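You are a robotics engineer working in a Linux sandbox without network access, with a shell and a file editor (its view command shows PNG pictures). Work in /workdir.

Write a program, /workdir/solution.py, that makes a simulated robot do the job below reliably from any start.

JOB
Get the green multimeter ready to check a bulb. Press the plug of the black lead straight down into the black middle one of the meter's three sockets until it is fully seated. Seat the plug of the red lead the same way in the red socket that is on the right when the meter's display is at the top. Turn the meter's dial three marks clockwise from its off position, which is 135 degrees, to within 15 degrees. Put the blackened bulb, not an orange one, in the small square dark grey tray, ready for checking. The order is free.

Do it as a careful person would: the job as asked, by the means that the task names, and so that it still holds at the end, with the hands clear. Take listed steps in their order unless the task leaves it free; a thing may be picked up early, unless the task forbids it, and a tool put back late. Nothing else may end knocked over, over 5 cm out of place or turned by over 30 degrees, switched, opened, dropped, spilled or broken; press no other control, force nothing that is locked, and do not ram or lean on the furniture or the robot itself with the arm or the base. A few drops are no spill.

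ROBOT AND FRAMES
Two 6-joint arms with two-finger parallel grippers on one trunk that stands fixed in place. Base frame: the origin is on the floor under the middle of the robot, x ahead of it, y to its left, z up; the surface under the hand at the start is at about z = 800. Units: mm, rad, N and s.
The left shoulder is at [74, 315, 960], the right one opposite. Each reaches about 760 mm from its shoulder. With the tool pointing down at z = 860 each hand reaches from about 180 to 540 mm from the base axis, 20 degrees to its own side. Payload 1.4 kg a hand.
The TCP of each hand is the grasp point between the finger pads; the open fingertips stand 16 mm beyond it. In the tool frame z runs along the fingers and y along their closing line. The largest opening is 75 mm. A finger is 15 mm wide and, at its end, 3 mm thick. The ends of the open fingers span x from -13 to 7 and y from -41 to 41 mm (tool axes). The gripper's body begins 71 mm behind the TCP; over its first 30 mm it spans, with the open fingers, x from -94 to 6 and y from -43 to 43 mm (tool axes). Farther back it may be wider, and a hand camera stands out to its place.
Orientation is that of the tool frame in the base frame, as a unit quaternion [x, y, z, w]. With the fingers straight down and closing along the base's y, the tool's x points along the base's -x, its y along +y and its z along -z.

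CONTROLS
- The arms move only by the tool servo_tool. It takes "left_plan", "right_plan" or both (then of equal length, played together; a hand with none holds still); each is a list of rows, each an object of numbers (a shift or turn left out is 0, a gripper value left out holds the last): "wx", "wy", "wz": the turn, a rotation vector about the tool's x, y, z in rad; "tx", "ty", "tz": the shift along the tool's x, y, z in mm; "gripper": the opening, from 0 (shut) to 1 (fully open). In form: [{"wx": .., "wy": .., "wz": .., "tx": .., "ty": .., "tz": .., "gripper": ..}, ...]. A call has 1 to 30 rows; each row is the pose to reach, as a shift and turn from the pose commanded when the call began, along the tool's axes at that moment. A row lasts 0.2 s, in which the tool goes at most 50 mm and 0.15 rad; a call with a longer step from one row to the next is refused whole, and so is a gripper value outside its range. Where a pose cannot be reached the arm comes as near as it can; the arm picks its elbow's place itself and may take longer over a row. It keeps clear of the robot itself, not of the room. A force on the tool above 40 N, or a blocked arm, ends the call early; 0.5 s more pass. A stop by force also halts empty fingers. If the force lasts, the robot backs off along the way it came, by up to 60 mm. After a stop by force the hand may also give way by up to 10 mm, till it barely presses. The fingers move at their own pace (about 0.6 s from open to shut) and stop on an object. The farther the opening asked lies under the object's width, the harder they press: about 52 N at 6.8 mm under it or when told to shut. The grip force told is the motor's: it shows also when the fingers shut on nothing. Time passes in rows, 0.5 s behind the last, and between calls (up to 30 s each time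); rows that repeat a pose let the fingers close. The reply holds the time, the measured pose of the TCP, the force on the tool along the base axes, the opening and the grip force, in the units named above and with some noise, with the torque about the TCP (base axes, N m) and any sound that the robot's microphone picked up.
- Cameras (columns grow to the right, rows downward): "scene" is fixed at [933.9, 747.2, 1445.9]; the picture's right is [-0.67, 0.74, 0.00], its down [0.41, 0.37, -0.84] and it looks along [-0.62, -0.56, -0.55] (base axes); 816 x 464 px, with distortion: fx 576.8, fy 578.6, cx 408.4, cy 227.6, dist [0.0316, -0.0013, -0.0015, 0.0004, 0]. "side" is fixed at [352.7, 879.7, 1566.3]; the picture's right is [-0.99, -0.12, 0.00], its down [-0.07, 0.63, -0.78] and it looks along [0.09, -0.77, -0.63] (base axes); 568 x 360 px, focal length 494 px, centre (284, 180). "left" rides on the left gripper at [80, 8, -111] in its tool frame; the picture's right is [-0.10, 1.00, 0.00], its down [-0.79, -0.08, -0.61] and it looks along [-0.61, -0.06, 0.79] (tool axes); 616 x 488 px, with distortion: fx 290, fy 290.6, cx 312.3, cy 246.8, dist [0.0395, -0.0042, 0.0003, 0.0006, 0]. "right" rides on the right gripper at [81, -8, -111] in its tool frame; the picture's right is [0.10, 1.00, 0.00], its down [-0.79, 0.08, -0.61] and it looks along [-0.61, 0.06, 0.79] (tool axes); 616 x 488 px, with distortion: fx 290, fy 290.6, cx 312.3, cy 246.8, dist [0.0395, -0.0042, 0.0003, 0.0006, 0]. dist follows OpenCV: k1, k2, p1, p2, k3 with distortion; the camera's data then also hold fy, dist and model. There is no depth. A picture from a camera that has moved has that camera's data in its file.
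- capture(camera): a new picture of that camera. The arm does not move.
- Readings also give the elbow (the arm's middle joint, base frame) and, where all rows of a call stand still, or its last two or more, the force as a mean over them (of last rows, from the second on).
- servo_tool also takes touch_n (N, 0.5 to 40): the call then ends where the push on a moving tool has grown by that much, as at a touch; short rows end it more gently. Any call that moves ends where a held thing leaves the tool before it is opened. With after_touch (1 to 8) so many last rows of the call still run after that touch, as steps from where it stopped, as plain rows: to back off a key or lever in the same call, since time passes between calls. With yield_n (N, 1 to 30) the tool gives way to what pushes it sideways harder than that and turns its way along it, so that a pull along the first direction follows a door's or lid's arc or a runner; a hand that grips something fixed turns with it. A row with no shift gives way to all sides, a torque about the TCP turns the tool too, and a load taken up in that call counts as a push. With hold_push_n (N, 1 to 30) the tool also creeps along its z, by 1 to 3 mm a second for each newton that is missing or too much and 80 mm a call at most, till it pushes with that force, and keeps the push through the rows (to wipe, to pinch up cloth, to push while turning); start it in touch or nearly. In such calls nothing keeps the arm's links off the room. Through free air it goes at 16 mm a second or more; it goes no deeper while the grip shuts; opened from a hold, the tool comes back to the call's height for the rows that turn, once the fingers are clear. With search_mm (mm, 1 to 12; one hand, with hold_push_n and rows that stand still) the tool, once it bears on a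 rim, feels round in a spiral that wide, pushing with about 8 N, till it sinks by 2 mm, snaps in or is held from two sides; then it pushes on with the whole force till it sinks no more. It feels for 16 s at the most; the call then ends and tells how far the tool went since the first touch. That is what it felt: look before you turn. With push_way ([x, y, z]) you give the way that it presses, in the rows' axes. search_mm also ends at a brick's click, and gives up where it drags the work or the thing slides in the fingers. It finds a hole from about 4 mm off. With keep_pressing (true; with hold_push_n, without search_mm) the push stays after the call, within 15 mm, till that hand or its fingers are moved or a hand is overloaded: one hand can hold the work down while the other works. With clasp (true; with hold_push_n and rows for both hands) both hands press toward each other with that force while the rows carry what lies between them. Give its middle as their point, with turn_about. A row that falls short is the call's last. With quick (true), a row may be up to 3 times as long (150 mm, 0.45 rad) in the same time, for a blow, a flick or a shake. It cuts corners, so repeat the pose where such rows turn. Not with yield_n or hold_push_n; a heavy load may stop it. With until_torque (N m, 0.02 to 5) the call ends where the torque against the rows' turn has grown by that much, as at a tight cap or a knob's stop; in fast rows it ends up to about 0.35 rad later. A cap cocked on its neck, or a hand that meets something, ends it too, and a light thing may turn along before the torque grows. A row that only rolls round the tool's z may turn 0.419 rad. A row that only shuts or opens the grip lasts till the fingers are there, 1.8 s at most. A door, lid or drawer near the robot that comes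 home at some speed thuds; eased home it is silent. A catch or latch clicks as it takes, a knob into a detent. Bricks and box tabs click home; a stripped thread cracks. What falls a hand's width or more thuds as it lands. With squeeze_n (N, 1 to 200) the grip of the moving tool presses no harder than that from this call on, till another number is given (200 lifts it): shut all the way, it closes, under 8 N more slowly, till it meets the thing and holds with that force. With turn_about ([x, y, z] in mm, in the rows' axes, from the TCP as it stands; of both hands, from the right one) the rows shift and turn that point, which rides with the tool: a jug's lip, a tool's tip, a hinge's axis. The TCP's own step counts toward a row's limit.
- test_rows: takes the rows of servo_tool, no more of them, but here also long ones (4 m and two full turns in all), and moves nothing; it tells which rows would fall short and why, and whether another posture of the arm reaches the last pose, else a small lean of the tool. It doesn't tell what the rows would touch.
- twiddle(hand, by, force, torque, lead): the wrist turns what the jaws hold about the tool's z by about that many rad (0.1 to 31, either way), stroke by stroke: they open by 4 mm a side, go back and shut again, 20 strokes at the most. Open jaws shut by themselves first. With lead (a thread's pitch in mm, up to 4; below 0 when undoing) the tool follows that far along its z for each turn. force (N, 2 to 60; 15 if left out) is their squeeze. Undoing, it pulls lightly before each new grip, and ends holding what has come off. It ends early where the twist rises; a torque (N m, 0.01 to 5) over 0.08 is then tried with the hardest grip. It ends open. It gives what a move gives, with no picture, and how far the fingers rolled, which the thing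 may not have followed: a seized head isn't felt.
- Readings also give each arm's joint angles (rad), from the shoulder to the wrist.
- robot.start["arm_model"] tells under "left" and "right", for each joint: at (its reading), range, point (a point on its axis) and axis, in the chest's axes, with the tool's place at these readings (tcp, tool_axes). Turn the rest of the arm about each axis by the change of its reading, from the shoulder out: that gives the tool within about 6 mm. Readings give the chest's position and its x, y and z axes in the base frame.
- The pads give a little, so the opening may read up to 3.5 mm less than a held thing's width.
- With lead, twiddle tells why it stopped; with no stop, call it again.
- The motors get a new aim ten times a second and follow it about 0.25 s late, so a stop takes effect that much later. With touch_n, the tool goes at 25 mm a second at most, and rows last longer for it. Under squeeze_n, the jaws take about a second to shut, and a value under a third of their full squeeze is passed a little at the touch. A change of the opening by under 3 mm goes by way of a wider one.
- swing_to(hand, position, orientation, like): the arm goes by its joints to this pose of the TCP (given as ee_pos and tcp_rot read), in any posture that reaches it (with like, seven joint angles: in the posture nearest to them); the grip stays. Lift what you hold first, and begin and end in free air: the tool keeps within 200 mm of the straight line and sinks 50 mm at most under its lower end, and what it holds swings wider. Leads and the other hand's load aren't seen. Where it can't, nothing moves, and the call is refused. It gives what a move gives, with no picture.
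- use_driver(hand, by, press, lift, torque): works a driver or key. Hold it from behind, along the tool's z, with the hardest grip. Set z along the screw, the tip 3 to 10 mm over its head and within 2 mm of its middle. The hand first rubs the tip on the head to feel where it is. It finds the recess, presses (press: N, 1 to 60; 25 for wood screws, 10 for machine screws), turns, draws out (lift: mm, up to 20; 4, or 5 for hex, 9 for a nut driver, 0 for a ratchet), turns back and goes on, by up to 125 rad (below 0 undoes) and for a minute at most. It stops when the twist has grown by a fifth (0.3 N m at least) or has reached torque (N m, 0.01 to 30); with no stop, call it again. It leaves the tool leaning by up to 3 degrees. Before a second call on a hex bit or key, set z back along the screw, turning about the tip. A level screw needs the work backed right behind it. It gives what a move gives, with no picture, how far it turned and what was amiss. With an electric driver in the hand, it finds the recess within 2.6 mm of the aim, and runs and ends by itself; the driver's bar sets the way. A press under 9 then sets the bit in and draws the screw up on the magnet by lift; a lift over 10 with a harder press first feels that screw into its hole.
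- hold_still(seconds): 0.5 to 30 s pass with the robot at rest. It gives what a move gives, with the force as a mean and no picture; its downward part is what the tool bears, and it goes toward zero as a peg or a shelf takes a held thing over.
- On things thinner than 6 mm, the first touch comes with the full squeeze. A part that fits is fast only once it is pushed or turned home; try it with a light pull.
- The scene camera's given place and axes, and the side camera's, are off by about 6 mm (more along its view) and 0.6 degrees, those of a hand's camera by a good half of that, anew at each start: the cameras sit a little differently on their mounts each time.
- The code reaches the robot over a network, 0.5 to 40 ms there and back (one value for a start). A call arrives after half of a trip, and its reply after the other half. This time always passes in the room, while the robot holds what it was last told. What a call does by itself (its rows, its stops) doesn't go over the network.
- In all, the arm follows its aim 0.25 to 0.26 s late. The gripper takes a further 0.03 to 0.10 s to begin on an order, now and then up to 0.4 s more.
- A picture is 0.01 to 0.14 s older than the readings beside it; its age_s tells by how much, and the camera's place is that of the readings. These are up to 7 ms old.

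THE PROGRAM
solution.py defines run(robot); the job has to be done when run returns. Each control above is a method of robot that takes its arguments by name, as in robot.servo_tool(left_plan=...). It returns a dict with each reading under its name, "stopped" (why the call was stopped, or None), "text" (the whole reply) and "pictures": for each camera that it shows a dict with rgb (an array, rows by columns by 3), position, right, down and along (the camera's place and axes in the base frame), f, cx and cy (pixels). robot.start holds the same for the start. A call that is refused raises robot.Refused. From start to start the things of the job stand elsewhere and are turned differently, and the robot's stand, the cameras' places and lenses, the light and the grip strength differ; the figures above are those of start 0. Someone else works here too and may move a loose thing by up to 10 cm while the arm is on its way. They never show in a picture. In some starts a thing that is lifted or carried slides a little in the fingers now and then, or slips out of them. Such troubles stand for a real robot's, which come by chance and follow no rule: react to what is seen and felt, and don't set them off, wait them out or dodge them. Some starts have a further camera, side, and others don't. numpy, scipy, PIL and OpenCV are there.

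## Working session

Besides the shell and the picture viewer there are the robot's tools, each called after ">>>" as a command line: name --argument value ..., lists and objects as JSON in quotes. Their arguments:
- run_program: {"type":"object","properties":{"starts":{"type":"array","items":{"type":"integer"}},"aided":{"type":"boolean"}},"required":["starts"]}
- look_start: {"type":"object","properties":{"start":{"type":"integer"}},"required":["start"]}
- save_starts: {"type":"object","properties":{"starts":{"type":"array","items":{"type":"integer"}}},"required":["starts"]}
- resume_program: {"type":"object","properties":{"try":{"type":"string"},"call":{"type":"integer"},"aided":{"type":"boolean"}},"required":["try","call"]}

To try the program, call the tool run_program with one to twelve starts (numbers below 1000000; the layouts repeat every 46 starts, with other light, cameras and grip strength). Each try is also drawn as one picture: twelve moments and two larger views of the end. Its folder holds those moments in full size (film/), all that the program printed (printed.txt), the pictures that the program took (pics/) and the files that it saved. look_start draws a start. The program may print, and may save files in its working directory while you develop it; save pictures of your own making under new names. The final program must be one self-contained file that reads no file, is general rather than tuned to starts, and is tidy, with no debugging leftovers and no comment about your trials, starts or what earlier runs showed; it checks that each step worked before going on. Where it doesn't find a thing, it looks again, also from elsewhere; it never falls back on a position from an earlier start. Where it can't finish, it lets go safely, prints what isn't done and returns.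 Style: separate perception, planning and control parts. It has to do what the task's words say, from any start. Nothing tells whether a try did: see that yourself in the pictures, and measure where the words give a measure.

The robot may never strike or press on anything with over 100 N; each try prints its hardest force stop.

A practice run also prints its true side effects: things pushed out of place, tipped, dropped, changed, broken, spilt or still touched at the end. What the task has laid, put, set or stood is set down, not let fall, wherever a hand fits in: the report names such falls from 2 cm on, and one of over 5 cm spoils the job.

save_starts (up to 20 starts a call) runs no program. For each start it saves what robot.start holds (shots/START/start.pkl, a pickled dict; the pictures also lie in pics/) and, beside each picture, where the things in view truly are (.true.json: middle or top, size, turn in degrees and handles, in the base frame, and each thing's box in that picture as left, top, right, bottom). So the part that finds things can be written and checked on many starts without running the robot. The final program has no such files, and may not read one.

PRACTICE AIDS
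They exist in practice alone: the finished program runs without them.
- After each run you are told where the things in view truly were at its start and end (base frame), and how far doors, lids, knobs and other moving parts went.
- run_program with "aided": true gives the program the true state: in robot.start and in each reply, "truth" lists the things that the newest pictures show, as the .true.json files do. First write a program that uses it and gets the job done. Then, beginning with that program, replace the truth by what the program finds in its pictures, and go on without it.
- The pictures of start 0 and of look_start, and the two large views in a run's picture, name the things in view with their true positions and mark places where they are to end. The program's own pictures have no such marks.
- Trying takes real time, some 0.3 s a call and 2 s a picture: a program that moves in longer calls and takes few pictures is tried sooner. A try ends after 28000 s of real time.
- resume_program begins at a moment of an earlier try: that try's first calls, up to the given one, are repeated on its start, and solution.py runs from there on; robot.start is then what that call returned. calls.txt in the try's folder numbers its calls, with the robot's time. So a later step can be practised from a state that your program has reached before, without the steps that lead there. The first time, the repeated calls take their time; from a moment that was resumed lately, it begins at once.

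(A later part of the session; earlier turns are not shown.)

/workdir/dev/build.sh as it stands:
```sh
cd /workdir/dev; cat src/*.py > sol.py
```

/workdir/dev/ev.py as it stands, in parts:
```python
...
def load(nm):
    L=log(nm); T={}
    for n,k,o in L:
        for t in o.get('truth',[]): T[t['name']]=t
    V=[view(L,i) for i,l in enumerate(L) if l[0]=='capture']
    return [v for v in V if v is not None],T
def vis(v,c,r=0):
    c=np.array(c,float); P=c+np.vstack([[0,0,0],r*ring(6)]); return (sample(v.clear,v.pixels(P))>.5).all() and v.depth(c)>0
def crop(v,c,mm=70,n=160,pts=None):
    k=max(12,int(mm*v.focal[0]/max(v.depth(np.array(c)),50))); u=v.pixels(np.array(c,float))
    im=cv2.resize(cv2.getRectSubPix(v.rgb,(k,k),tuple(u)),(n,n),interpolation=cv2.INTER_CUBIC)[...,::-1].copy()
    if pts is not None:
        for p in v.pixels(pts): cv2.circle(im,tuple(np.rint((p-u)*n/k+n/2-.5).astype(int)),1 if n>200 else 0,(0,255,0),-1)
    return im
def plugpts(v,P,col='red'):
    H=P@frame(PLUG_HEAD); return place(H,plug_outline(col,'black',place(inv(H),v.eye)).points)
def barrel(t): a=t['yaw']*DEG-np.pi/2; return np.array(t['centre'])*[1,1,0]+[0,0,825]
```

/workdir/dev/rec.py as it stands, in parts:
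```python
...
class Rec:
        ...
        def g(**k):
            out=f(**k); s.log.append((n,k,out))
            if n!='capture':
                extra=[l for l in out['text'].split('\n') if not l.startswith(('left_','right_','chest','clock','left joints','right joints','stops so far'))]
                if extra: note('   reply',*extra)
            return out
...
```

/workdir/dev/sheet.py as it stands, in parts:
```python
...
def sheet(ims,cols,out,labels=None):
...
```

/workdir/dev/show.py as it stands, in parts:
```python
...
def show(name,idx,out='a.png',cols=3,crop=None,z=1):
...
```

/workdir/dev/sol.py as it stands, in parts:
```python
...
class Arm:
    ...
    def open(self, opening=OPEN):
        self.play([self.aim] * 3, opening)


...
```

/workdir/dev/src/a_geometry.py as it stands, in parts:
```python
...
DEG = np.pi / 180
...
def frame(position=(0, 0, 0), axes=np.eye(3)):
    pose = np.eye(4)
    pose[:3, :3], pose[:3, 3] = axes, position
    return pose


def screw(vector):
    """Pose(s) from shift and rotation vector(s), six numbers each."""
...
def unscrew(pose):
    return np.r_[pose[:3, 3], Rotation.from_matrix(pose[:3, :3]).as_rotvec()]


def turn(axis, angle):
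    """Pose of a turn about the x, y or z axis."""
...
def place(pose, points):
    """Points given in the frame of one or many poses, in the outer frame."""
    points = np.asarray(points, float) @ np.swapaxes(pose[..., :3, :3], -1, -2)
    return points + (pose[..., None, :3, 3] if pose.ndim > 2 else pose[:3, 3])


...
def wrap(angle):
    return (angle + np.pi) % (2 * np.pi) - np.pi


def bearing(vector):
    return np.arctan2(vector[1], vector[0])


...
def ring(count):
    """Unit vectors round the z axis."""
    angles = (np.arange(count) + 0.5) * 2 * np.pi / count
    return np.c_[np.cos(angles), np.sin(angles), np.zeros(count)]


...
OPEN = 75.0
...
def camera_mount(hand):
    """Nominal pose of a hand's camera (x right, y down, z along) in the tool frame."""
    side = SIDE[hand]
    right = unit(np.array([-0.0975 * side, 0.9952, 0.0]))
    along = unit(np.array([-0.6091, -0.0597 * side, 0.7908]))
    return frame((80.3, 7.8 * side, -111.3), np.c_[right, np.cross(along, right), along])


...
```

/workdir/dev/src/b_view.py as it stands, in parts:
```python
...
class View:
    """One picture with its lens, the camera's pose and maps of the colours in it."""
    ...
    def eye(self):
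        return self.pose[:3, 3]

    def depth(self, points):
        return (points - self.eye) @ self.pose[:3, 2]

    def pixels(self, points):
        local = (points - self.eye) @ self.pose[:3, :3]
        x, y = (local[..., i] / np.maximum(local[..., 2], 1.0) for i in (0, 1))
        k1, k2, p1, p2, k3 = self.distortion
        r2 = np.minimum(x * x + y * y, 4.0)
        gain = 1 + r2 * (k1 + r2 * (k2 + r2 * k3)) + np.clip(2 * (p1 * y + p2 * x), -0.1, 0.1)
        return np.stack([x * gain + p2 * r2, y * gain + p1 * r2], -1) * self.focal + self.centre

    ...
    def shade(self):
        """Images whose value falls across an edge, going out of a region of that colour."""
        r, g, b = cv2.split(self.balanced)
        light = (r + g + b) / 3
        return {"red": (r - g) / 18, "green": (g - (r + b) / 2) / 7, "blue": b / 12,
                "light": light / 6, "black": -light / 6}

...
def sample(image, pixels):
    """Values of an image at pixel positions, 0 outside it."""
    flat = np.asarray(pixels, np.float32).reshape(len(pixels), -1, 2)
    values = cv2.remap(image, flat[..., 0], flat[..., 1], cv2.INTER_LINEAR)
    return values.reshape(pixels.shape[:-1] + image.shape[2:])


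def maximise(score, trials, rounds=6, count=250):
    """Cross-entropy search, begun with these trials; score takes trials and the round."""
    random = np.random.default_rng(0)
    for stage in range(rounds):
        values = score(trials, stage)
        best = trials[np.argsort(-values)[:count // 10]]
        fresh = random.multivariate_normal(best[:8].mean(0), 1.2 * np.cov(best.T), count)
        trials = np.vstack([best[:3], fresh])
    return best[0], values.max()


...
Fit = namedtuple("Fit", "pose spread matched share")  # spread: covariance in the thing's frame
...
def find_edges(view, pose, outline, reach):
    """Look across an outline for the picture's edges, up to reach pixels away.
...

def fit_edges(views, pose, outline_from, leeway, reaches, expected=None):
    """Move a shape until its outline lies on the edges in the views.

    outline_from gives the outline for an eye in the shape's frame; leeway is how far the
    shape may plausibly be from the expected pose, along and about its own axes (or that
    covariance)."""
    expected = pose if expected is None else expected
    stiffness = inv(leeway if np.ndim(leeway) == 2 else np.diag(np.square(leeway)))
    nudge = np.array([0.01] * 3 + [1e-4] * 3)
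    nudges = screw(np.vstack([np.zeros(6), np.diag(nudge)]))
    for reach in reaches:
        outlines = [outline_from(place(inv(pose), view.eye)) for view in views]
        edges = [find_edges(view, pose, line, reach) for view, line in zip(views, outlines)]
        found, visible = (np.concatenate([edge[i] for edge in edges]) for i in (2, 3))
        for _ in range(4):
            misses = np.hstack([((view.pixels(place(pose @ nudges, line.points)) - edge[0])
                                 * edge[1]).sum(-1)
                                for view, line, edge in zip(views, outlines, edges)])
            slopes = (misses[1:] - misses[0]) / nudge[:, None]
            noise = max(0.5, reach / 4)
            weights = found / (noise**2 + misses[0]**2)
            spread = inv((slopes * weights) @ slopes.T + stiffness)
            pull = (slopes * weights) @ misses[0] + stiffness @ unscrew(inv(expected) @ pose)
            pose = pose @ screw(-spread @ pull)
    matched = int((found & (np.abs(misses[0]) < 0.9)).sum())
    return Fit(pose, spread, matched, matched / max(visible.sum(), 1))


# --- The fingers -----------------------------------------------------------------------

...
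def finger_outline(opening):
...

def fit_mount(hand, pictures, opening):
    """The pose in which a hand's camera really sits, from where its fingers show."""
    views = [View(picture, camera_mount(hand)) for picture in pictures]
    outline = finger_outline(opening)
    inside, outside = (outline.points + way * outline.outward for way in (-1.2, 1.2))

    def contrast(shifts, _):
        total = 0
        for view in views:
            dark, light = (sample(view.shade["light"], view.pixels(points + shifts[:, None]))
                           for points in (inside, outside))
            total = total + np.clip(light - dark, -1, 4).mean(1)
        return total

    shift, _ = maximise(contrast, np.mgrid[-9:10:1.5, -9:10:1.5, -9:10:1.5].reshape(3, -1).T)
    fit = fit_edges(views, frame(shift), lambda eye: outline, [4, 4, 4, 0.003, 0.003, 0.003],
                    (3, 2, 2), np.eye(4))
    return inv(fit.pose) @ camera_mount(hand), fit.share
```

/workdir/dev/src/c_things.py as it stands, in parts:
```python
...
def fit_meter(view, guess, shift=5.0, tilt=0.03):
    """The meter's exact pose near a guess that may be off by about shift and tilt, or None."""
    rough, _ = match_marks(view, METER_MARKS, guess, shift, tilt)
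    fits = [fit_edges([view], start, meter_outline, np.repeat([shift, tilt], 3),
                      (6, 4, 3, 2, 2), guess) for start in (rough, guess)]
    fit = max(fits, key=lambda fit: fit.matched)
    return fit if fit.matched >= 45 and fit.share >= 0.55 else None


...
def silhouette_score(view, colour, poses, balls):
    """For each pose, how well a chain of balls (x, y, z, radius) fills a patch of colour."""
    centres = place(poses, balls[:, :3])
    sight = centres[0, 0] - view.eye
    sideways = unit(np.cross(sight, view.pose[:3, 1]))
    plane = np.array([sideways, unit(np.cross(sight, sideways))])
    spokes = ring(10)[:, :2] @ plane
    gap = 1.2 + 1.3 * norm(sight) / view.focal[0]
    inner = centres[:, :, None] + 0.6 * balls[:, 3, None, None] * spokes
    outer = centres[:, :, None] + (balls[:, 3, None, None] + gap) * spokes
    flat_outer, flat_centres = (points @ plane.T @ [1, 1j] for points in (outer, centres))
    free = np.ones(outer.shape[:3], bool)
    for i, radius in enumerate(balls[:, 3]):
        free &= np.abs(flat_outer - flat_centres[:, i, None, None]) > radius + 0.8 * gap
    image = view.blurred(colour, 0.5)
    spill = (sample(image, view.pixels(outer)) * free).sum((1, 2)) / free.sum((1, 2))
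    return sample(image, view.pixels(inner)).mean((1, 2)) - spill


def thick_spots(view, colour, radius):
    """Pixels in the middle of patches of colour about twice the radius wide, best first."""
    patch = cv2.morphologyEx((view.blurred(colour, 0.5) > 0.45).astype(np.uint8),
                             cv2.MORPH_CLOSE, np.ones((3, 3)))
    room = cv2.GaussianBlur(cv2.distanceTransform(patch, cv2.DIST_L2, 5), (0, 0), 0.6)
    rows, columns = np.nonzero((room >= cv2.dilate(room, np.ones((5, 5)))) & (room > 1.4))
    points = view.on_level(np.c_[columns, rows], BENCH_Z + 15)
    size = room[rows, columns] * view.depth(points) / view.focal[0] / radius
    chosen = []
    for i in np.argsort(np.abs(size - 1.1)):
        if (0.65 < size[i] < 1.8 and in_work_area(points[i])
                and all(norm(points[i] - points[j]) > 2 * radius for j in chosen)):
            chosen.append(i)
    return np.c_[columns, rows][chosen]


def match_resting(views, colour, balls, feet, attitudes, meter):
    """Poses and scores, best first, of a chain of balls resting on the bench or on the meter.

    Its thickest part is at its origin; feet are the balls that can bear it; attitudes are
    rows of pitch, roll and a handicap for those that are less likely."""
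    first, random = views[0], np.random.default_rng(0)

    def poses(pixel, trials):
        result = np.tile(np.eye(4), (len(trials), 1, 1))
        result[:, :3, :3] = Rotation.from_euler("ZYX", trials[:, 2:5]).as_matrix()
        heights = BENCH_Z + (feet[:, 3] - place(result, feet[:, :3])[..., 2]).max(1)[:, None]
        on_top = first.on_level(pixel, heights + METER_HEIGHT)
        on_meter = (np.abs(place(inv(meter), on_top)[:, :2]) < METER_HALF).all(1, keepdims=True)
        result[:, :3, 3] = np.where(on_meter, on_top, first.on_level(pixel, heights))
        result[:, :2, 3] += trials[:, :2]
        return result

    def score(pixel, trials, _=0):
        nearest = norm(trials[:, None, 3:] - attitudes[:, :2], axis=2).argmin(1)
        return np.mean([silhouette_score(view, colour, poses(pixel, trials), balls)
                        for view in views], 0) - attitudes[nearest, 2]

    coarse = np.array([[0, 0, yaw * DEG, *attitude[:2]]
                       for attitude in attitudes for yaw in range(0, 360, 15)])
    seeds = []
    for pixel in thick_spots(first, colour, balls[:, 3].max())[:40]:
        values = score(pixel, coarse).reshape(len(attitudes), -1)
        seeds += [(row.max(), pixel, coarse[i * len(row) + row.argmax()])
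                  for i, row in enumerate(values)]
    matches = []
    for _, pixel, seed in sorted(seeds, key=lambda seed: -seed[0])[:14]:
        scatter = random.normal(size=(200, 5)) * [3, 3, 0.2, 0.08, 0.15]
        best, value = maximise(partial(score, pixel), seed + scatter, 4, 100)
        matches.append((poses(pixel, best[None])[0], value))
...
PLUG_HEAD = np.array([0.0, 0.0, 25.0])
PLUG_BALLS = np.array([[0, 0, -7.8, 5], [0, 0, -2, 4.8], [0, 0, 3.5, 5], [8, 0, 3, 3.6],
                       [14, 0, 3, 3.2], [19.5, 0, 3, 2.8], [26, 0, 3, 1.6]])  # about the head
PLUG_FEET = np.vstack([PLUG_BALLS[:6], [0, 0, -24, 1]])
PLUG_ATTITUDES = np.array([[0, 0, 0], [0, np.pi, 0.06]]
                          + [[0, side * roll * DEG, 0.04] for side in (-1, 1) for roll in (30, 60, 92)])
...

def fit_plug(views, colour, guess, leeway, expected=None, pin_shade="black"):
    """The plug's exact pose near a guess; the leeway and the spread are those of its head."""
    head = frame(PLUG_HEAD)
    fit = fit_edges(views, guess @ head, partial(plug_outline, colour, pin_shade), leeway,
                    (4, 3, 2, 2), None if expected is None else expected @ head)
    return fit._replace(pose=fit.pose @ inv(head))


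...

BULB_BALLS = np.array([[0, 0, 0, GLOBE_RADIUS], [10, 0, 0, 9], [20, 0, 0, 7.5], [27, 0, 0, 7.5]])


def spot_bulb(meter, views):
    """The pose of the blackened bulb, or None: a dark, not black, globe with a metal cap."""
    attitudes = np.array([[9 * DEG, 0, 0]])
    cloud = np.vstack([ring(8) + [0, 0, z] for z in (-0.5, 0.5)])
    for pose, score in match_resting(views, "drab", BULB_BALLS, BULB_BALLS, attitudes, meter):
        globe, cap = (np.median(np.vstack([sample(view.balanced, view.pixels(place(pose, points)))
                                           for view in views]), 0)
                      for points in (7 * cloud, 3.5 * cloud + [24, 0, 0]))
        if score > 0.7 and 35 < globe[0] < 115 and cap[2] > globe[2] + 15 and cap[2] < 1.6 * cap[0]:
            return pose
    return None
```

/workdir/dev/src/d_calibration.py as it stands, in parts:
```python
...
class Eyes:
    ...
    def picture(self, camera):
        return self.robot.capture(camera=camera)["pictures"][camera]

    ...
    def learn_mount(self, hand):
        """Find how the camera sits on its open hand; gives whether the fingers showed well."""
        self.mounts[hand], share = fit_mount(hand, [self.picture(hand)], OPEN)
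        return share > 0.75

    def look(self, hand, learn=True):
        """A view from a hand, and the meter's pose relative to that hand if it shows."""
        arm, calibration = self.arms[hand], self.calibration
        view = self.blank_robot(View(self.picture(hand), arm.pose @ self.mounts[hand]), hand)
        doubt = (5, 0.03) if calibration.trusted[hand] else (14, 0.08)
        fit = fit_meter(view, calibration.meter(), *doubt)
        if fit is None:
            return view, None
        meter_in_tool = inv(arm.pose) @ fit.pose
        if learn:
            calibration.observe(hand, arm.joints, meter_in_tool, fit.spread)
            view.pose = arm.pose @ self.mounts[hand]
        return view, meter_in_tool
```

```bash
cd /workdir/dev; python - <<'E'
s=open('src/c_things.py').read()
s=s.replace('''    spill = (sample(image, view.pixels(outer)) * free).sum((1, 2)) / free.sum((1, 2))
''','''    around = view.pixels(outer)
    spill = np.maximum(sample(image, around), 0.6 * (1 - sample(view.clear, around)))
    spill = (spill * free).sum((1, 2)) / free.sum((1, 2))
''')
s=s.replace('def match_resting(views,','def match_resting(view,').replace('first, random = views[0], np.random.default_rng(0)','random = np.random.default_rng(0)').replace('first.on_level','view.on_level').replace('thick_spots(first,','thick_spots(view,')
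s=s.replace('''        return np.mean([silhouette_score(view, colour, poses(pixel, trials), balls)
                        for view in views], 0) - attitudes[nearest, 2]''','''        return silhouette_score(view, colour, poses(pixel, trials), balls) - attitudes[nearest, 2]''')
a=s.index('def fit_plug('); b=s.index('BULB_BALLS =')
s=s[:a]+'''def fit_plug(view, colour, guess, spread, expected=None, pin_shade="black"):
    """The plug's exact pose near a guess; the spread is that of its head."""
    head = frame(PLUG_HEAD)
    fit = fit_edges(view, guess @ head, partial(plug_outline, colour, pin_shade), spread,
                    (4, 3, 2, 2), None if expected is None else expected @ head)
    return fit._replace(pose=fit.pose @ inv(head))


def follow_plug(view, colour, expected, spread):
    """The plug's fit within some millimetres of where it is expected, and its merit."""
    scale = np.linalg.cholesky(spread).T

    def score(trials, _):
        poses = expected @ frame(PLUG_HEAD) @ screw(trials @ scale)
        return silhouette_score(view, colour, poses, PLUG_BALLS) - 0.003 * (trials**2).sum(1)

    best, value = maximise(score, 1.5 * np.random.default_rng(0).normal(size=(400, 6)), 5, 150)
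    rough = expected @ frame(PLUG_HEAD) @ screw(best @ scale) @ frame(-PLUG_HEAD)
    fit = max((fit_plug(view, colour, start, spread, expected) for start in (expected, rough)),
              key=lambda fit: fit.matched)
    return fit, (value + fit.share) / 2


def spot_plug(colour, meter, views):
    """The pose of the loose plug of this colour that all the views show, or None."""
    best = 0.75, None
    for head, score in match_resting(views[0], colour, PLUG_BALLS, PLUG_FEET, PLUG_ATTITUDES, meter):
        fit = fit_plug(views[0], colour, head @ frame(-PLUG_HEAD), doubt(2, (0.08, 0.08, 0.2)))
        merits = [(score + fit.share) / 2]
        for view in views[1:]:
            fit, merit = follow_plug(view, colour, fit.pose, fit.spread + doubt(2.5, 0.02))
            merits.append(merit)
        best = max(best, (np.mean(merits), fit.pose), key=lambda pair: pair[0])
    return best[1]


'''+s[b:]
s=s.replace('fit_edges([view], start, meter_outline, np.repeat([shift, tilt], 3),','fit_edges(view, start, meter_outline, doubt(shift, tilt),')
a=s.index('def spot_bulb')
s=s[:a]+'''def spot_bulb(meter, views):
    """The pose of the blackened bulb in the last of the views, or None.

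    It has a smoky globe, neither black nor coloured, and a lighter cap of metal."""
    view, lying = views[-1], np.array([[9 * DEG, 0, 0]])
    cloud = np.vstack([ring(8) + [0, 0, z] for z in (-0.5, 0.5)])
    for pose, score in match_resting(view, "drab", BULB_BALLS, BULB_BALLS, lying, meter):
        globe, cap = (np.median(sample(view.balanced, view.pixels(place(pose, points))), 0)
                      for points in (7 * cloud, 3.5 * cloud + [24, 0, 0]))
        if score > 0.7 and 35 < globe[0] < 115 and cap[2] > globe[2] + 15 and cap[2] < 1.6 * cap[0]:
            return pose
    return None
'''
open('src/c_things.py','w').write(s)
s=open('src/b_view.py').read()
a=s.index('def fit_edges'); b=s.index('# --- The fingers')
s=s[:a]+'''def doubt(shift, tilt):
    """The covariance of a pose that may be off by so much along and about its own axes."""
    return np.diag(np.r_[np.broadcast_to(shift, 3), np.broadcast_to(tilt, 3)]**2.0)


def fit_edges(view, pose, outline_from, spread, reaches, expected=None):
    """Move a shape until its outline lies on the edges in the view.

    outline_from gives the outline for an eye in the shape's frame; spread is the covariance
    of the expected pose."""
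    expected, stiffness = pose if expected is None else expected, inv(spread)
    nudge = np.array([0.01] * 3 + [1e-4] * 3)
    nudges = screw(np.vstack([np.zeros(6), np.diag(nudge)]))
    for reach in reaches:
        outline = outline_from(place(inv(pose), view.eye))
        edges, normals, found, visible = find_edges(view, pose, outline, reach)
        for _ in range(4):
            misses = ((view.pixels(place(pose @ nudges, outline.points)) - edges) * normals).sum(-1)
            slopes = (misses[1:] - misses[0]) / nudge[:, None]
            weights = found / (max(0.5, reach / 4)**2 + misses[0]**2)
            spread = inv((slopes * weights) @ slopes.T + stiffness)
            pull = (slopes * weights) @ misses[0] + stiffness @ unscrew(inv(expected) @ pose)
            pose = pose @ screw(-spread @ pull)
    matched = int((found & visible & (np.abs(misses[0]) < 0.9)).sum())
    return Fit(pose, spread, matched, matched / max(visible.sum(), 1))


'''+s[b:]
a=s.index('def fit_mount')
s=s[:a]+'''def fit_mount(hand, picture):
    """The pose in which a hand's camera really sits, from where its open fingers show."""
    view, outline = View(picture, camera_mount(hand)), finger_outline(OPEN)
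    inside, outside = (outline.points + way * outline.outward for way in (-1.2, 1.2))

    def contrast(shifts, _):
        dark, light = (sample(view.shade["light"], view.pixels(points + shifts[:, None]))
                       for points in (inside, outside))
        return np.clip(light - dark, -1, 4).mean(1)

    shift, _ = maximise(contrast, np.mgrid[-9:10:1.5, -9:10:1.5, -9:10:1.5].reshape(3, -1).T)
    fit = fit_edges(view, frame(shift), lambda eye: outline, doubt(4, 0.003), (3, 2, 2), np.eye(4))
    return inv(fit.pose) @ camera_mount(hand), fit.share
'''
open('src/b_view.py','w').write(s)
s=open('src/d_calibration.py').read()
s=s.replace('fit_mount(hand, [self.picture(hand)], OPEN)','fit_mount(hand, self.picture(hand))').replace('doubt = (5, 0.03)','leeway = (5, 0.03)').replace('*doubt)','*leeway)')
open('src/d_calibration.py','w').write(s)
E
sh build.sh; cat > t.py <<'E'
from ev import *
ims=[];lab=[];R=[]
for nm in sorted(glob.glob('../runs/010_*')):
    nm=nm.split('/')[-1]; V,T=load(nm); t=T['green multimeter']; W=V[-1].d['meter']@inv(frame((*t['centre'][:2],838))@turn('z',t['yaw']*DEG))
    for col in('red','black'):
        t=T[col+' lead plug']; c=place(W,barrel(t)); S=[v for v in V[-9:] if vis(v,c,16) and v.depth(c)<290]
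        for v,u in list(zip(S,S[1:]))[-3:]:
            best={True:None,False:None}
            for P,sc in match_resting(v,col,PLUG_BALLS,PLUG_FEET,PLUG_ATTITUDES,v.d['meter']):
                f=fit_plug(v,col,P@frame(-PLUG_HEAD),doubt(2,(.08,.08,.2))); g,m=follow_plug(u,col,f.pose,f.spread+doubt(2.5,.02))
                tilt=np.arccos(g.pose[2,2])/DEG-t['tilt']; ye=wrap(bearing((inv(W)@g.pose)[:,0])-(t['yaw']-90)*DEG)/DEG
                ok=bool(norm(place(g.pose,PLUG_HEAD)-c)<20 and abs(tilt)<15 and abs(ye)<20)
                r=(((sc+f.share)/2+m)/2,tilt,ye,g.pose)
                if best[ok] is None or r[0]>best[ok][0]: best[ok]=r
            a,b=best[True],best[False]; R.append((a[0] if a else 0,b[0] if b else 0,a[1] if a else 0,a[2] if a else 0))
            if a is None or a[0]<.8 or b and b[0]>a[0]-.06:
                for r in(a,b):
                    if r: ims.append(crop(u,place(r[3],PLUG_HEAD),pts=plugpts(u,r[3]))); lab.append('%s %.2f t%d'%(nm[9:] if r is a else 'F',r[0],r[1]))
R=np.array(R); print(len(R),(R[:,0]>R[:,1]).sum()); print(np.percentile(R,[0,5,50,95,100],axis=0).T)
sheet(ims[:40],10,'a.png',lab)
E
time python t.py
```

```text
60 54
[[ 0.    0.    0.91  0.96  0.96]
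 [ 0.48  0.53  0.69  0.78  0.81]
 [-4.95 -1.66 -0.02  1.67 10.87]
 [-5.53 -1.17  0.26  3.95  4.89]]
real	0m55.140s
user	0m49.276s
sys	0m0.431s
```

View /workdir/dev/a.png

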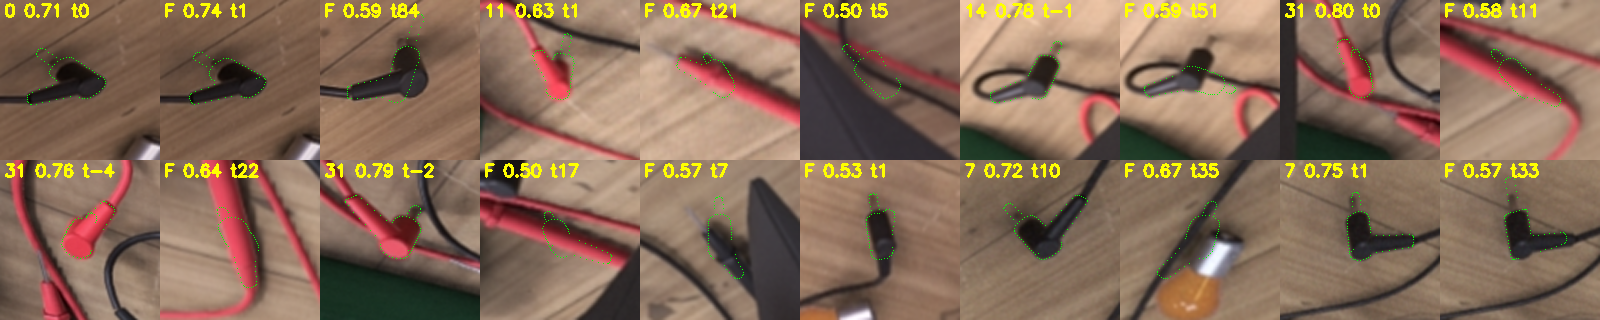

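```bash
cd /workdir/dev; wc -l src/*.py; cat src/a_geometry.py src/b_view.py
```

```text
  200 src/a_geometry.py
  217 src/b_view.py
  302 src/c_things.py
  103 src/d_calibration.py
  173 src/e_planning.py
  143 src/f_control.py
  101 src/g_job.py
 1239 total
"""Get a multimeter ready: seat both leads, set the dial, put the blackened bulb in the tray.

Lengths are in mm and angles in rad; a pose is a 4 x 4 matrix, in the base frame unless
said otherwise. The parts: geometry, perception, planning, control, the job.
"""
from collections import namedtuple
from functools import cache, cached_property, partial
from itertools import combinations, product, takewhile

import cv2
import numpy as np
from numpy.linalg import inv, norm
from scipy.spatial.transform import Rotation


class Setback(Exception):
    """A step did not work out."""


# ======================================================================================
# Geometry: poses, the arm, the shapes of the things
# ======================================================================================

DEG = np.pi / 180
UP = np.array([0.0, 0.0, 1.0])
BENCH_Z = 800.0
WORK_AREA = np.array([[270.0, -430.0], [780.0, 520.0]])  # the part of the bench in reach


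def frame(position=(0, 0, 0), axes=np.eye(3)):
    pose = np.eye(4)
    pose[:3, :3], pose[:3, 3] = axes, position
    return pose


def screw(vector):
    """Pose(s) from shift and rotation vector(s), six numbers each."""
    vector = np.asarray(vector, float)
    pose = np.zeros(vector.shape[:-1] + (4, 4))
    pose[..., :3, :3] = Rotation.from_rotvec(vector[..., 3:]).as_matrix()
    pose[..., :3, 3], pose[..., 3, 3] = vector[..., :3], 1
    return pose


def unscrew(pose):
    return np.r_[pose[:3, 3], Rotation.from_matrix(pose[:3, :3]).as_rotvec()]


def turn(axis, angle):
    """Pose of a turn about the x, y or z axis."""
    i, j = {"x": (1, 2), "y": (2, 0), "z": (0, 1)}[axis]
    pose = np.eye(4)
    pose[i, i] = pose[j, j] = np.cos(angle)
    pose[j, i] = np.sin(angle)
    pose[i, j] = -pose[j, i]
    return pose


def raised(pose, height):
    return frame((0, 0, height)) @ pose


def place(pose, points):
    """Points given in the frame of one or many poses, in the outer frame."""
    points = np.asarray(points, float) @ np.swapaxes(pose[..., :3, :3], -1, -2)
    return points + (pose[..., None, :3, 3] if pose.ndim > 2 else pose[:3, 3])


def unit(vectors):
    return vectors / (norm(vectors, axis=-1, keepdims=True) + 1e-12)


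def wrap(angle):
    return (angle + np.pi) % (2 * np.pi) - np.pi


def bearing(vector):
    return np.arctan2(vector[1], vector[0])


def level(pose, height):
    """The upright pose at this height with the same place and heading."""
    return frame((*pose[:2, 3], height)) @ turn("z", bearing(pose[:, 0]))


def ramp(value, low, high):
    return np.clip((value - low) / (high - low), 0, 1)


def ring(count):
    """Unit vectors round the z axis."""
    angles = (np.arange(count) + 0.5) * 2 * np.pi / count
    return np.c_[np.cos(angles), np.sin(angles), np.zeros(count)]


def between(start, end, count):
    """Evenly spread points inside a segment."""
    share = (np.arange(count)[:, None] + 0.5) / count
    return (1 - share) * np.asarray(start, float) + share * np.asarray(end, float)


# The arm. Joints: swivel, shoulder, elbow, wrist pitch, wrist yaw, roll.
SIDE = {"left": 1, "right": -1}
SHOULDER_OUT, UPPER_ARM, FOREARM, FOREARM_BEND, WRIST = 20.0, 264.0, 252.2, 0.2402, 74.0
WRIST_TO_TCP = np.array([44.0, 0.0, 166.2])
JOINT_LOW = np.array([-2.5, -1.53, 0.40, -1.53, -1.53, -2.05])
JOINT_HIGH = np.array([2.5, 2.05, 3.05, 1.53, 1.53, 2.05])
OPEN = 75.0


def arm_root(hand):
    return np.array([60.0, 300.0 * SIDE[hand], 960.0])


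def arm_chain(hand, joints):
    """Poses of the shoulder, the elbow, the two wrist joints and the TCP."""
    shoulder = frame(arm_root(hand)) @ turn("z", joints[0]) @ frame((SHOULDER_OUT, 0, 0))
    elbow = shoulder @ turn("y", joints[1]) @ frame((0, 0, UPPER_ARM))
    pitch = elbow @ turn("y", joints[2] - FOREARM_BEND) @ frame((0, 0, FOREARM))
    yaw = pitch @ turn("y", joints[3] + FOREARM_BEND) @ frame((0, 0, WRIST))
    tcp = yaw @ turn("x", joints[4]) @ turn("z", joints[5]) @ frame(WRIST_TO_TCP)
    return shoulder, elbow, pitch, yaw, tcp


def tcp_pose(hand, joints):
    return arm_chain(hand, joints)[-1]


def jacobian(hand, joints, point):
    """How a point of the tool moves with each joint."""
    points = [place(tcp_pose(hand, joints + step), point) for step in np.eye(7, 6) * 1e-6]
    return (np.array(points[:6]) - points[6]).T / 1e-6


def joints_for(hand, pose):
    """Joint angles for a TCP pose; beyond the arm's reach the elbow comes out straight."""
    wrist = pose[:3, 3] - pose[:3, :3] @ WRIST_TO_TCP - arm_root(hand)
    swivel = bearing(wrist)
    axes = turn("z", -swivel) @ pose
    slope = np.arctan2(axes[0, 2], axes[2, 2]) % (2 * np.pi)
    out = norm(wrist[:2]) - SHOULDER_OUT - WRIST * np.sin(slope)
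    up = wrist[2] - WRIST * np.cos(slope)
    cosine = (out**2 + up**2 - UPPER_ARM**2 - FOREARM**2) / (2 * UPPER_ARM * FOREARM)
    bend = np.arccos(np.clip(cosine, -1, 1))
    shoulder = np.arctan2(out, up) - np.arctan2(
        FOREARM * np.sin(bend), UPPER_ARM + FOREARM * np.cos(bend))
    elbow = bend + FOREARM_BEND
    return np.array([swivel, shoulder, elbow, slope - shoulder - elbow,
                     -np.arcsin(np.clip(axes[1, 2], -1, 1)), np.arctan2(axes[1, 0], axes[1, 1])])


def tool_pose(position, heading, lean):
    """Fingers down and closing across the heading, their tips swung toward it by the lean."""
    return frame(position) @ turn("z", heading) @ turn("y", np.pi - lean)


def camera_mount(hand):
    """Nominal pose of a hand's camera (x right, y down, z along) in the tool frame."""
    side = SIDE[hand]
    right = unit(np.array([-0.0975 * side, 0.9952, 0.0]))
    along = unit(np.array([-0.6091, -0.0597 * side, 0.7908]))
    return frame((80.3, 7.8 * side, -111.3), np.c_[right, np.cross(along, right), along])


def box_corners(low, high):
    return np.array(list(product(*zip(low, high))), float)


FINGER = np.array([[7, 0, 15], [7, 2.5, 16], [-5, 0, 16], [-5, 3, 16], [-18, 0, 1], [-18, 5, 1],
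                   [7, 0, -13], [7, 7.5, -13], [-27, 0, -13], [-27, 7.5, -13]], float)
FINGER_ROOT = np.vstack([FINGER[6:], box_corners((-68, 0, -66), (7, 29, -62))])


def hand_parts(hand, opening):
    """Corners of the convex parts of a hand, in the tool frame: the two fingers come first."""
    parts = [(part + [0, opening / 2, 0]) * [1, side, 1]
             for part in (FINGER, FINGER_ROOT) for side in (-1, 1)]
    return parts + [box_corners((-94, -45, -101), (7, 45, -60)),
                    box_corners((-80, -36, -200), (-8, 36, -101)),
                    place(camera_mount(hand), box_corners((-14, -14, -16), (14, 14, 2)))]


# The meter: origin in the middle of its face, y toward the display, z up.
METER_HEIGHT = 38.0
METER_HALF = np.array([50.0, 99.0])
SOCKETS = {"spare": np.array([-22.0, -78.0, 1.0]), "black": np.array([0.0, -78.0, 1.0]),
           "red": np.array([22.0, -78.0, 1.0])}
BUTTONS = [np.array([x, 26.5, 3.0]) for x in (-25.5, -8.5, 8.5, 25.5)]
DIAL = np.array([0.0, -16.9, 0.0])
DIAL_MARK = 45 * DEG
DIAL_GOAL = 3 * DIAL_MARK

# A plug: origin at the tip of its pin, z up its barrel, x along the tail that takes the lead.
PIN_LENGTH, PLUG_HEIGHT, TAIL_HEIGHT, TAIL_LENGTH = 14.0, 32.0, 28.0, 21.7
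PIN_RADIUS, BARREL_RADIUS, TAIL_RADII, CHAMFER = 1.8, 4.85, (4.0, 2.5), 0.2
SEATED_DEPTH = 13.8  # of the pin's tip under the meter's face

# The bulb: origin in the middle of its globe, x toward its cap. The tray: origin in its middle.
GLOBE_RADIUS, BULB_MIDDLE = 12.5, np.array([10.5, 0.0, 0.0])
TRAY_HALF, TRAY_HEIGHT, TRAY_FLOOR = 55.0, 20.0, 3.0


# ======================================================================================
# Perception
# ======================================================================================

WOOD = np.array([150.0, 120.0, 92.0])  # pictures are balanced so that the bench has this colour


class View:
    """One picture with its lens, the camera's pose and maps of the colours in it."""

    def __init__(self, picture, pose=None):
        self.rgb = np.asarray(picture["rgb"])
        self.focal = np.array([picture["f"], picture.get("fy", picture["f"])], float)
        self.centre = np.array([picture["cx"], picture["cy"]], float) - 0.5
        self.distortion = np.asarray(picture.get("dist", np.zeros(5)), float)
        if pose is None:
            axes = np.c_[picture["right"], picture["down"], picture["along"]]
            pose = frame(picture["position"], Rotation.from_matrix(axes).as_matrix())
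        self.pose = pose
        self.clear = np.ones(self.rgb.shape[:2], np.float32)  # 0 where the robot is in the way
        self._blurred = {}

    @property
    def eye(self):
        return self.pose[:3, 3]

    def depth(self, points):
        return (points - self.eye) @ self.pose[:3, 2]

    def pixels(self, points):
        local = (points - self.eye) @ self.pose[:3, :3]
        x, y = (local[..., i] / np.maximum(local[..., 2], 1.0) for i in (0, 1))
        k1, k2, p1, p2, k3 = self.distortion
        r2 = np.minimum(x * x + y * y, 4.0)
        gain = 1 + r2 * (k1 + r2 * (k2 + r2 * k3)) + np.clip(2 * (p1 * y + p2 * x), -0.1, 0.1)
        return np.stack([x * gain + p2 * r2, y * gain + p1 * r2], -1) * self.focal + self.centre

    def rays(self, pixels):
        seen = ideal = (np.asarray(pixels, float) - self.centre) / self.focal
        for _ in range(4):
            r2 = (ideal**2).sum(-1, keepdims=True)
            ideal = seen / (1 + r2 * (self.distortion[0] + r2 * self.distortion[1]))
        return np.concatenate([ideal, np.ones_like(r2)], -1) @ self.pose[:3, :3].T

    def on_level(self, pixels, height):
        """Where the rays of these pixels meet a level plane."""
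        rays = self.rays(pixels)
        return self.eye + rays * (height - self.eye[2]) / np.minimum(rays[..., 2:], -1e-3)

    def hide(self, points, margin=2):
        """Mark the convex outline of these points as covered by the robot."""
        points = points[self.depth(points) > 20]
        if len(points) >= 3:
            hull = cv2.convexHull(np.rint(self.pixels(points)).astype(np.int32))
            cv2.fillConvexPoly(self.clear, hull, 0)
            cv2.polylines(self.clear, [hull], True, 0, 2 * margin)

    @cached_property
    def balanced(self):
        """The picture, smoothed a little, with the bench's wood as the colour reference."""
        image = cv2.GaussianBlur(self.rgb.astype(np.float32), (0, 0), 0.7)
        grid = np.mgrid[:image.shape[1]:5, :image.shape[0]:5].reshape(2, -1).T
        grid = grid[in_work_area(self.on_level(grid, BENCH_Z), 100)]
        r, g, b = image[grid[:, 1], grid[:, 0]].T
        woody = (r > 1.12 * b) & (g > b) & (r > g) & (r < 1.7 * g) & (r > 60)
        wood = np.median(np.c_[r, g, b][woody], 0) if woody.sum() > 30 else WOOD
        return image * (WOOD / wood).astype(np.float32)

    @cached_property
    def shade(self):
        """Images whose value falls across an edge, going out of a region of that colour."""
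        r, g, b = cv2.split(self.balanced)
        light = (r + g + b) / 3
        return {"red": (r - g) / 18, "green": (g - (r + b) / 2) / 7, "blue": b / 12,
                "light": light / 6, "black": -light / 6}

    @cached_property
    def colour(self):
        """How surely each pixel has a colour, from 0 to 1."""
        r, g, b = cv2.split(self.balanced)
        green = ramp((g - r) / (g + r + 10), 0.08, 0.2)
        grey = ramp((b + 10) / (r + 10), 0.74, 0.88) * (1 - green)
        sombre = ramp((r - g) / (r + g + 20), 0.3, 0.2) * (1 - green)
        return {
            "red": ramp((r - g) / (r + g + 20), 0.19, 0.31) * ramp((b + 5) / (g + 5), 0.65, 0.8),
            "black": ramp(np.maximum(r, g), 105, 70) * sombre,
            "drab": np.maximum(ramp(r - 0.8 * b, 52, 40) * sombre, grey),
            "blue": ramp((b - r) / (b + r + 20), 0.06, 0.11) * ramp(b, 70, 110) * (1 - green),
            "dull": grey * ramp(g, 150, 125), "green": green, "grey": grey}

    def blurred(self, colour, blur):
        """A colour's map without the robot in it, blurred by so many pixels."""
        if (colour, blur) not in self._blurred:
            self._blurred[colour, blur] = cv2.GaussianBlur(
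                self.colour[colour] * self.clear, (0, 0), blur)
        return self._blurred[colour, blur]


def in_work_area(points, margin=0.0):
    spot = points[..., :2]
    return ((spot > WORK_AREA[0] - margin) & (spot < WORK_AREA[1] + margin)).all(-1)


def sample(image, pixels):
    """Values of an image at pixel positions, 0 outside it."""
    flat = np.asarray(pixels, np.float32).reshape(len(pixels), -1, 2)
    values = cv2.remap(image, flat[..., 0], flat[..., 1], cv2.INTER_LINEAR)
    return values.reshape(pixels.shape[:-1] + image.shape[2:])


def maximise(score, trials, rounds=6, count=250):
    """Cross-entropy search, begun with these trials; score takes trials and the round."""
    random = np.random.default_rng(0)
    for stage in range(rounds):
        values = score(trials, stage)
        best = trials[np.argsort(-values)[:count // 10]]
        fresh = random.multivariate_normal(best[:8].mean(0), 1.2 * np.cov(best.T), count)
        trials = np.vstack([best[:3], fresh])
    return best[0], values.max()


# --- Fitting a shape's edges -----------------------------------------------------------

Outline = namedtuple("Outline", "points along outward shade")
Fit = namedtuple("Fit", "pose spread matched share")  # spread: covariance in the thing's frame


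def outline_of(pieces):
    """One outline from pieces of (points, directions along, directions outward, shade)."""
    return Outline(*(np.concatenate([np.broadcast_to(p[i], p[0].shape) for p in pieces])
                     for i in range(3)), np.array([p[3] for p in pieces for _ in p[0]]))


def find_edges(view, pose, outline, reach):
    """Look across an outline for the picture's edges, up to reach pixels away.

    Gives the edges' pixels and normals, where one was found and where one could be seen."""
    start = view.pixels(place(pose, outline.points))
    along, outward = (view.pixels(place(pose, outline.points + 0.2 * way)) - start
                      for way in (outline.along, outline.outward))
    normal = unit(along[:, ::-1] * [1, -1])
    normal *= np.sign((normal * outward).sum(1, keepdims=True))
    steps = np.arange(-reach - 1.5, reach + 1.6, 0.5)
    probes = start[:, None] + steps[:, None] * normal[:, None]
    profile = np.zeros(probes.shape[:2])
    for name in set(outline.shade):
        profile[outline.shade == name] = sample(view.shade[name], probes[outline.shade == name])
    clear = sample(view.clear, probes) > 0.99
    clear = clear[:, :-4] & clear[:, 4:]
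    fall, steps = (profile[:, :-4] - profile[:, 4:]) * clear, steps[2:-2]
    peaks = (fall[:, 1:-1] >= fall[:, :-2]) & (fall[:, 1:-1] >= fall[:, 2:])
    at = (fall[:, 1:-1] * peaks * np.exp(-0.5 * (steps[1:-1] / reach)**2)).argmax(1)
    rows = np.arange(len(at))
    before, peak, after = (fall[rows, at + i] for i in range(3))
    offset = steps[at + 1] + 0.25 * (before - after) / np.minimum(before - 2 * peak + after, -1e-6)
    found = (peak > 1) & peaks[rows, at]
    return start + (offset * found)[:, None] * normal, normal, found, clear[:, len(steps) // 2]


def doubt(shift, tilt):
    """The covariance of a pose that may be off by so much along and about its own axes."""
    return np.diag(np.r_[np.broadcast_to(shift, 3), np.broadcast_to(tilt, 3)]**2.0)


def fit_edges(view, pose, outline_from, spread, reaches, expected=None):
    """Move a shape until its outline lies on the edges in the view.

    outline_from gives the outline for an eye in the shape's frame; spread is the covariance
    of the expected pose."""
    expected, stiffness = pose if expected is None else expected, inv(spread)
    nudge = np.array([0.01] * 3 + [1e-4] * 3)
    nudges = screw(np.vstack([np.zeros(6), np.diag(nudge)]))
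    for reach in reaches:
        outline = outline_from(place(inv(pose), view.eye))
        edges, normals, found, visible = find_edges(view, pose, outline, reach)
        for _ in range(4):
            misses = ((view.pixels(place(pose @ nudges, outline.points)) - edges) * normals).sum(-1)
            slopes = (misses[1:] - misses[0]) / nudge[:, None]
            weights = found / (max(0.5, reach / 4)**2 + misses[0]**2)
            spread = inv((slopes * weights) @ slopes.T + stiffness)
            pull = (slopes * weights) @ misses[0] + stiffness @ unscrew(inv(expected) @ pose)
            pose = pose @ screw(-spread @ pull)
    matched = int((found & visible & (np.abs(misses[0]) < 0.9)).sum())
    return Fit(pose, spread, matched, matched / max(visible.sum(), 1))


# --- The fingers -----------------------------------------------------------------------

# A finger's outline as its own camera sees it, with y counted outward from the pad.
FINGER_INNER = np.array([[6.8, 0, 14.4], [-5.1, 0, 15.5], [-17.8, 0, 1.4], [-40.4, 0, -33.2]])
FINGER_OUTER = np.array([[6, 1.8, 16.6], [6, 7.3, -12.8], [6, 12.4, -25.1], [6, 18.8, -40.2]])


def finger_outline(opening):
    pieces = []
    for side, (line, way) in product((-1, 1), ((FINGER_INNER, -1), (FINGER_OUTER, 1))):
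        line = (line + [0, opening / 2, 0]) * [1, side, 1]
        for start, end in zip(line, line[1:]):
            pieces.append((between(start, end, 10), unit(end - start), [0, side * way, 0], "black"))
    return outline_of(pieces)


def fit_mount(hand, picture):
    """The pose in which a hand's camera really sits, from where its open fingers show."""
    view, outline = View(picture, camera_mount(hand)), finger_outline(OPEN)
    inside, outside = (outline.points + way * outline.outward for way in (-1.2, 1.2))

    def contrast(shifts, _):
        dark, light = (sample(view.shade["light"], view.pixels(points + shifts[:, None]))
                       for points in (inside, outside))
        return np.clip(light - dark, -1, 4).mean(1)

    shift, _ = maximise(contrast, np.mgrid[-9:10:1.5, -9:10:1.5, -9:10:1.5].reshape(3, -1).T)
    fit = fit_edges(view, frame(shift), lambda eye: outline, doubt(4, 0.003), (3, 2, 2), np.eye(4))
    return inv(fit.pose) @ camera_mount(hand), fit.share
```

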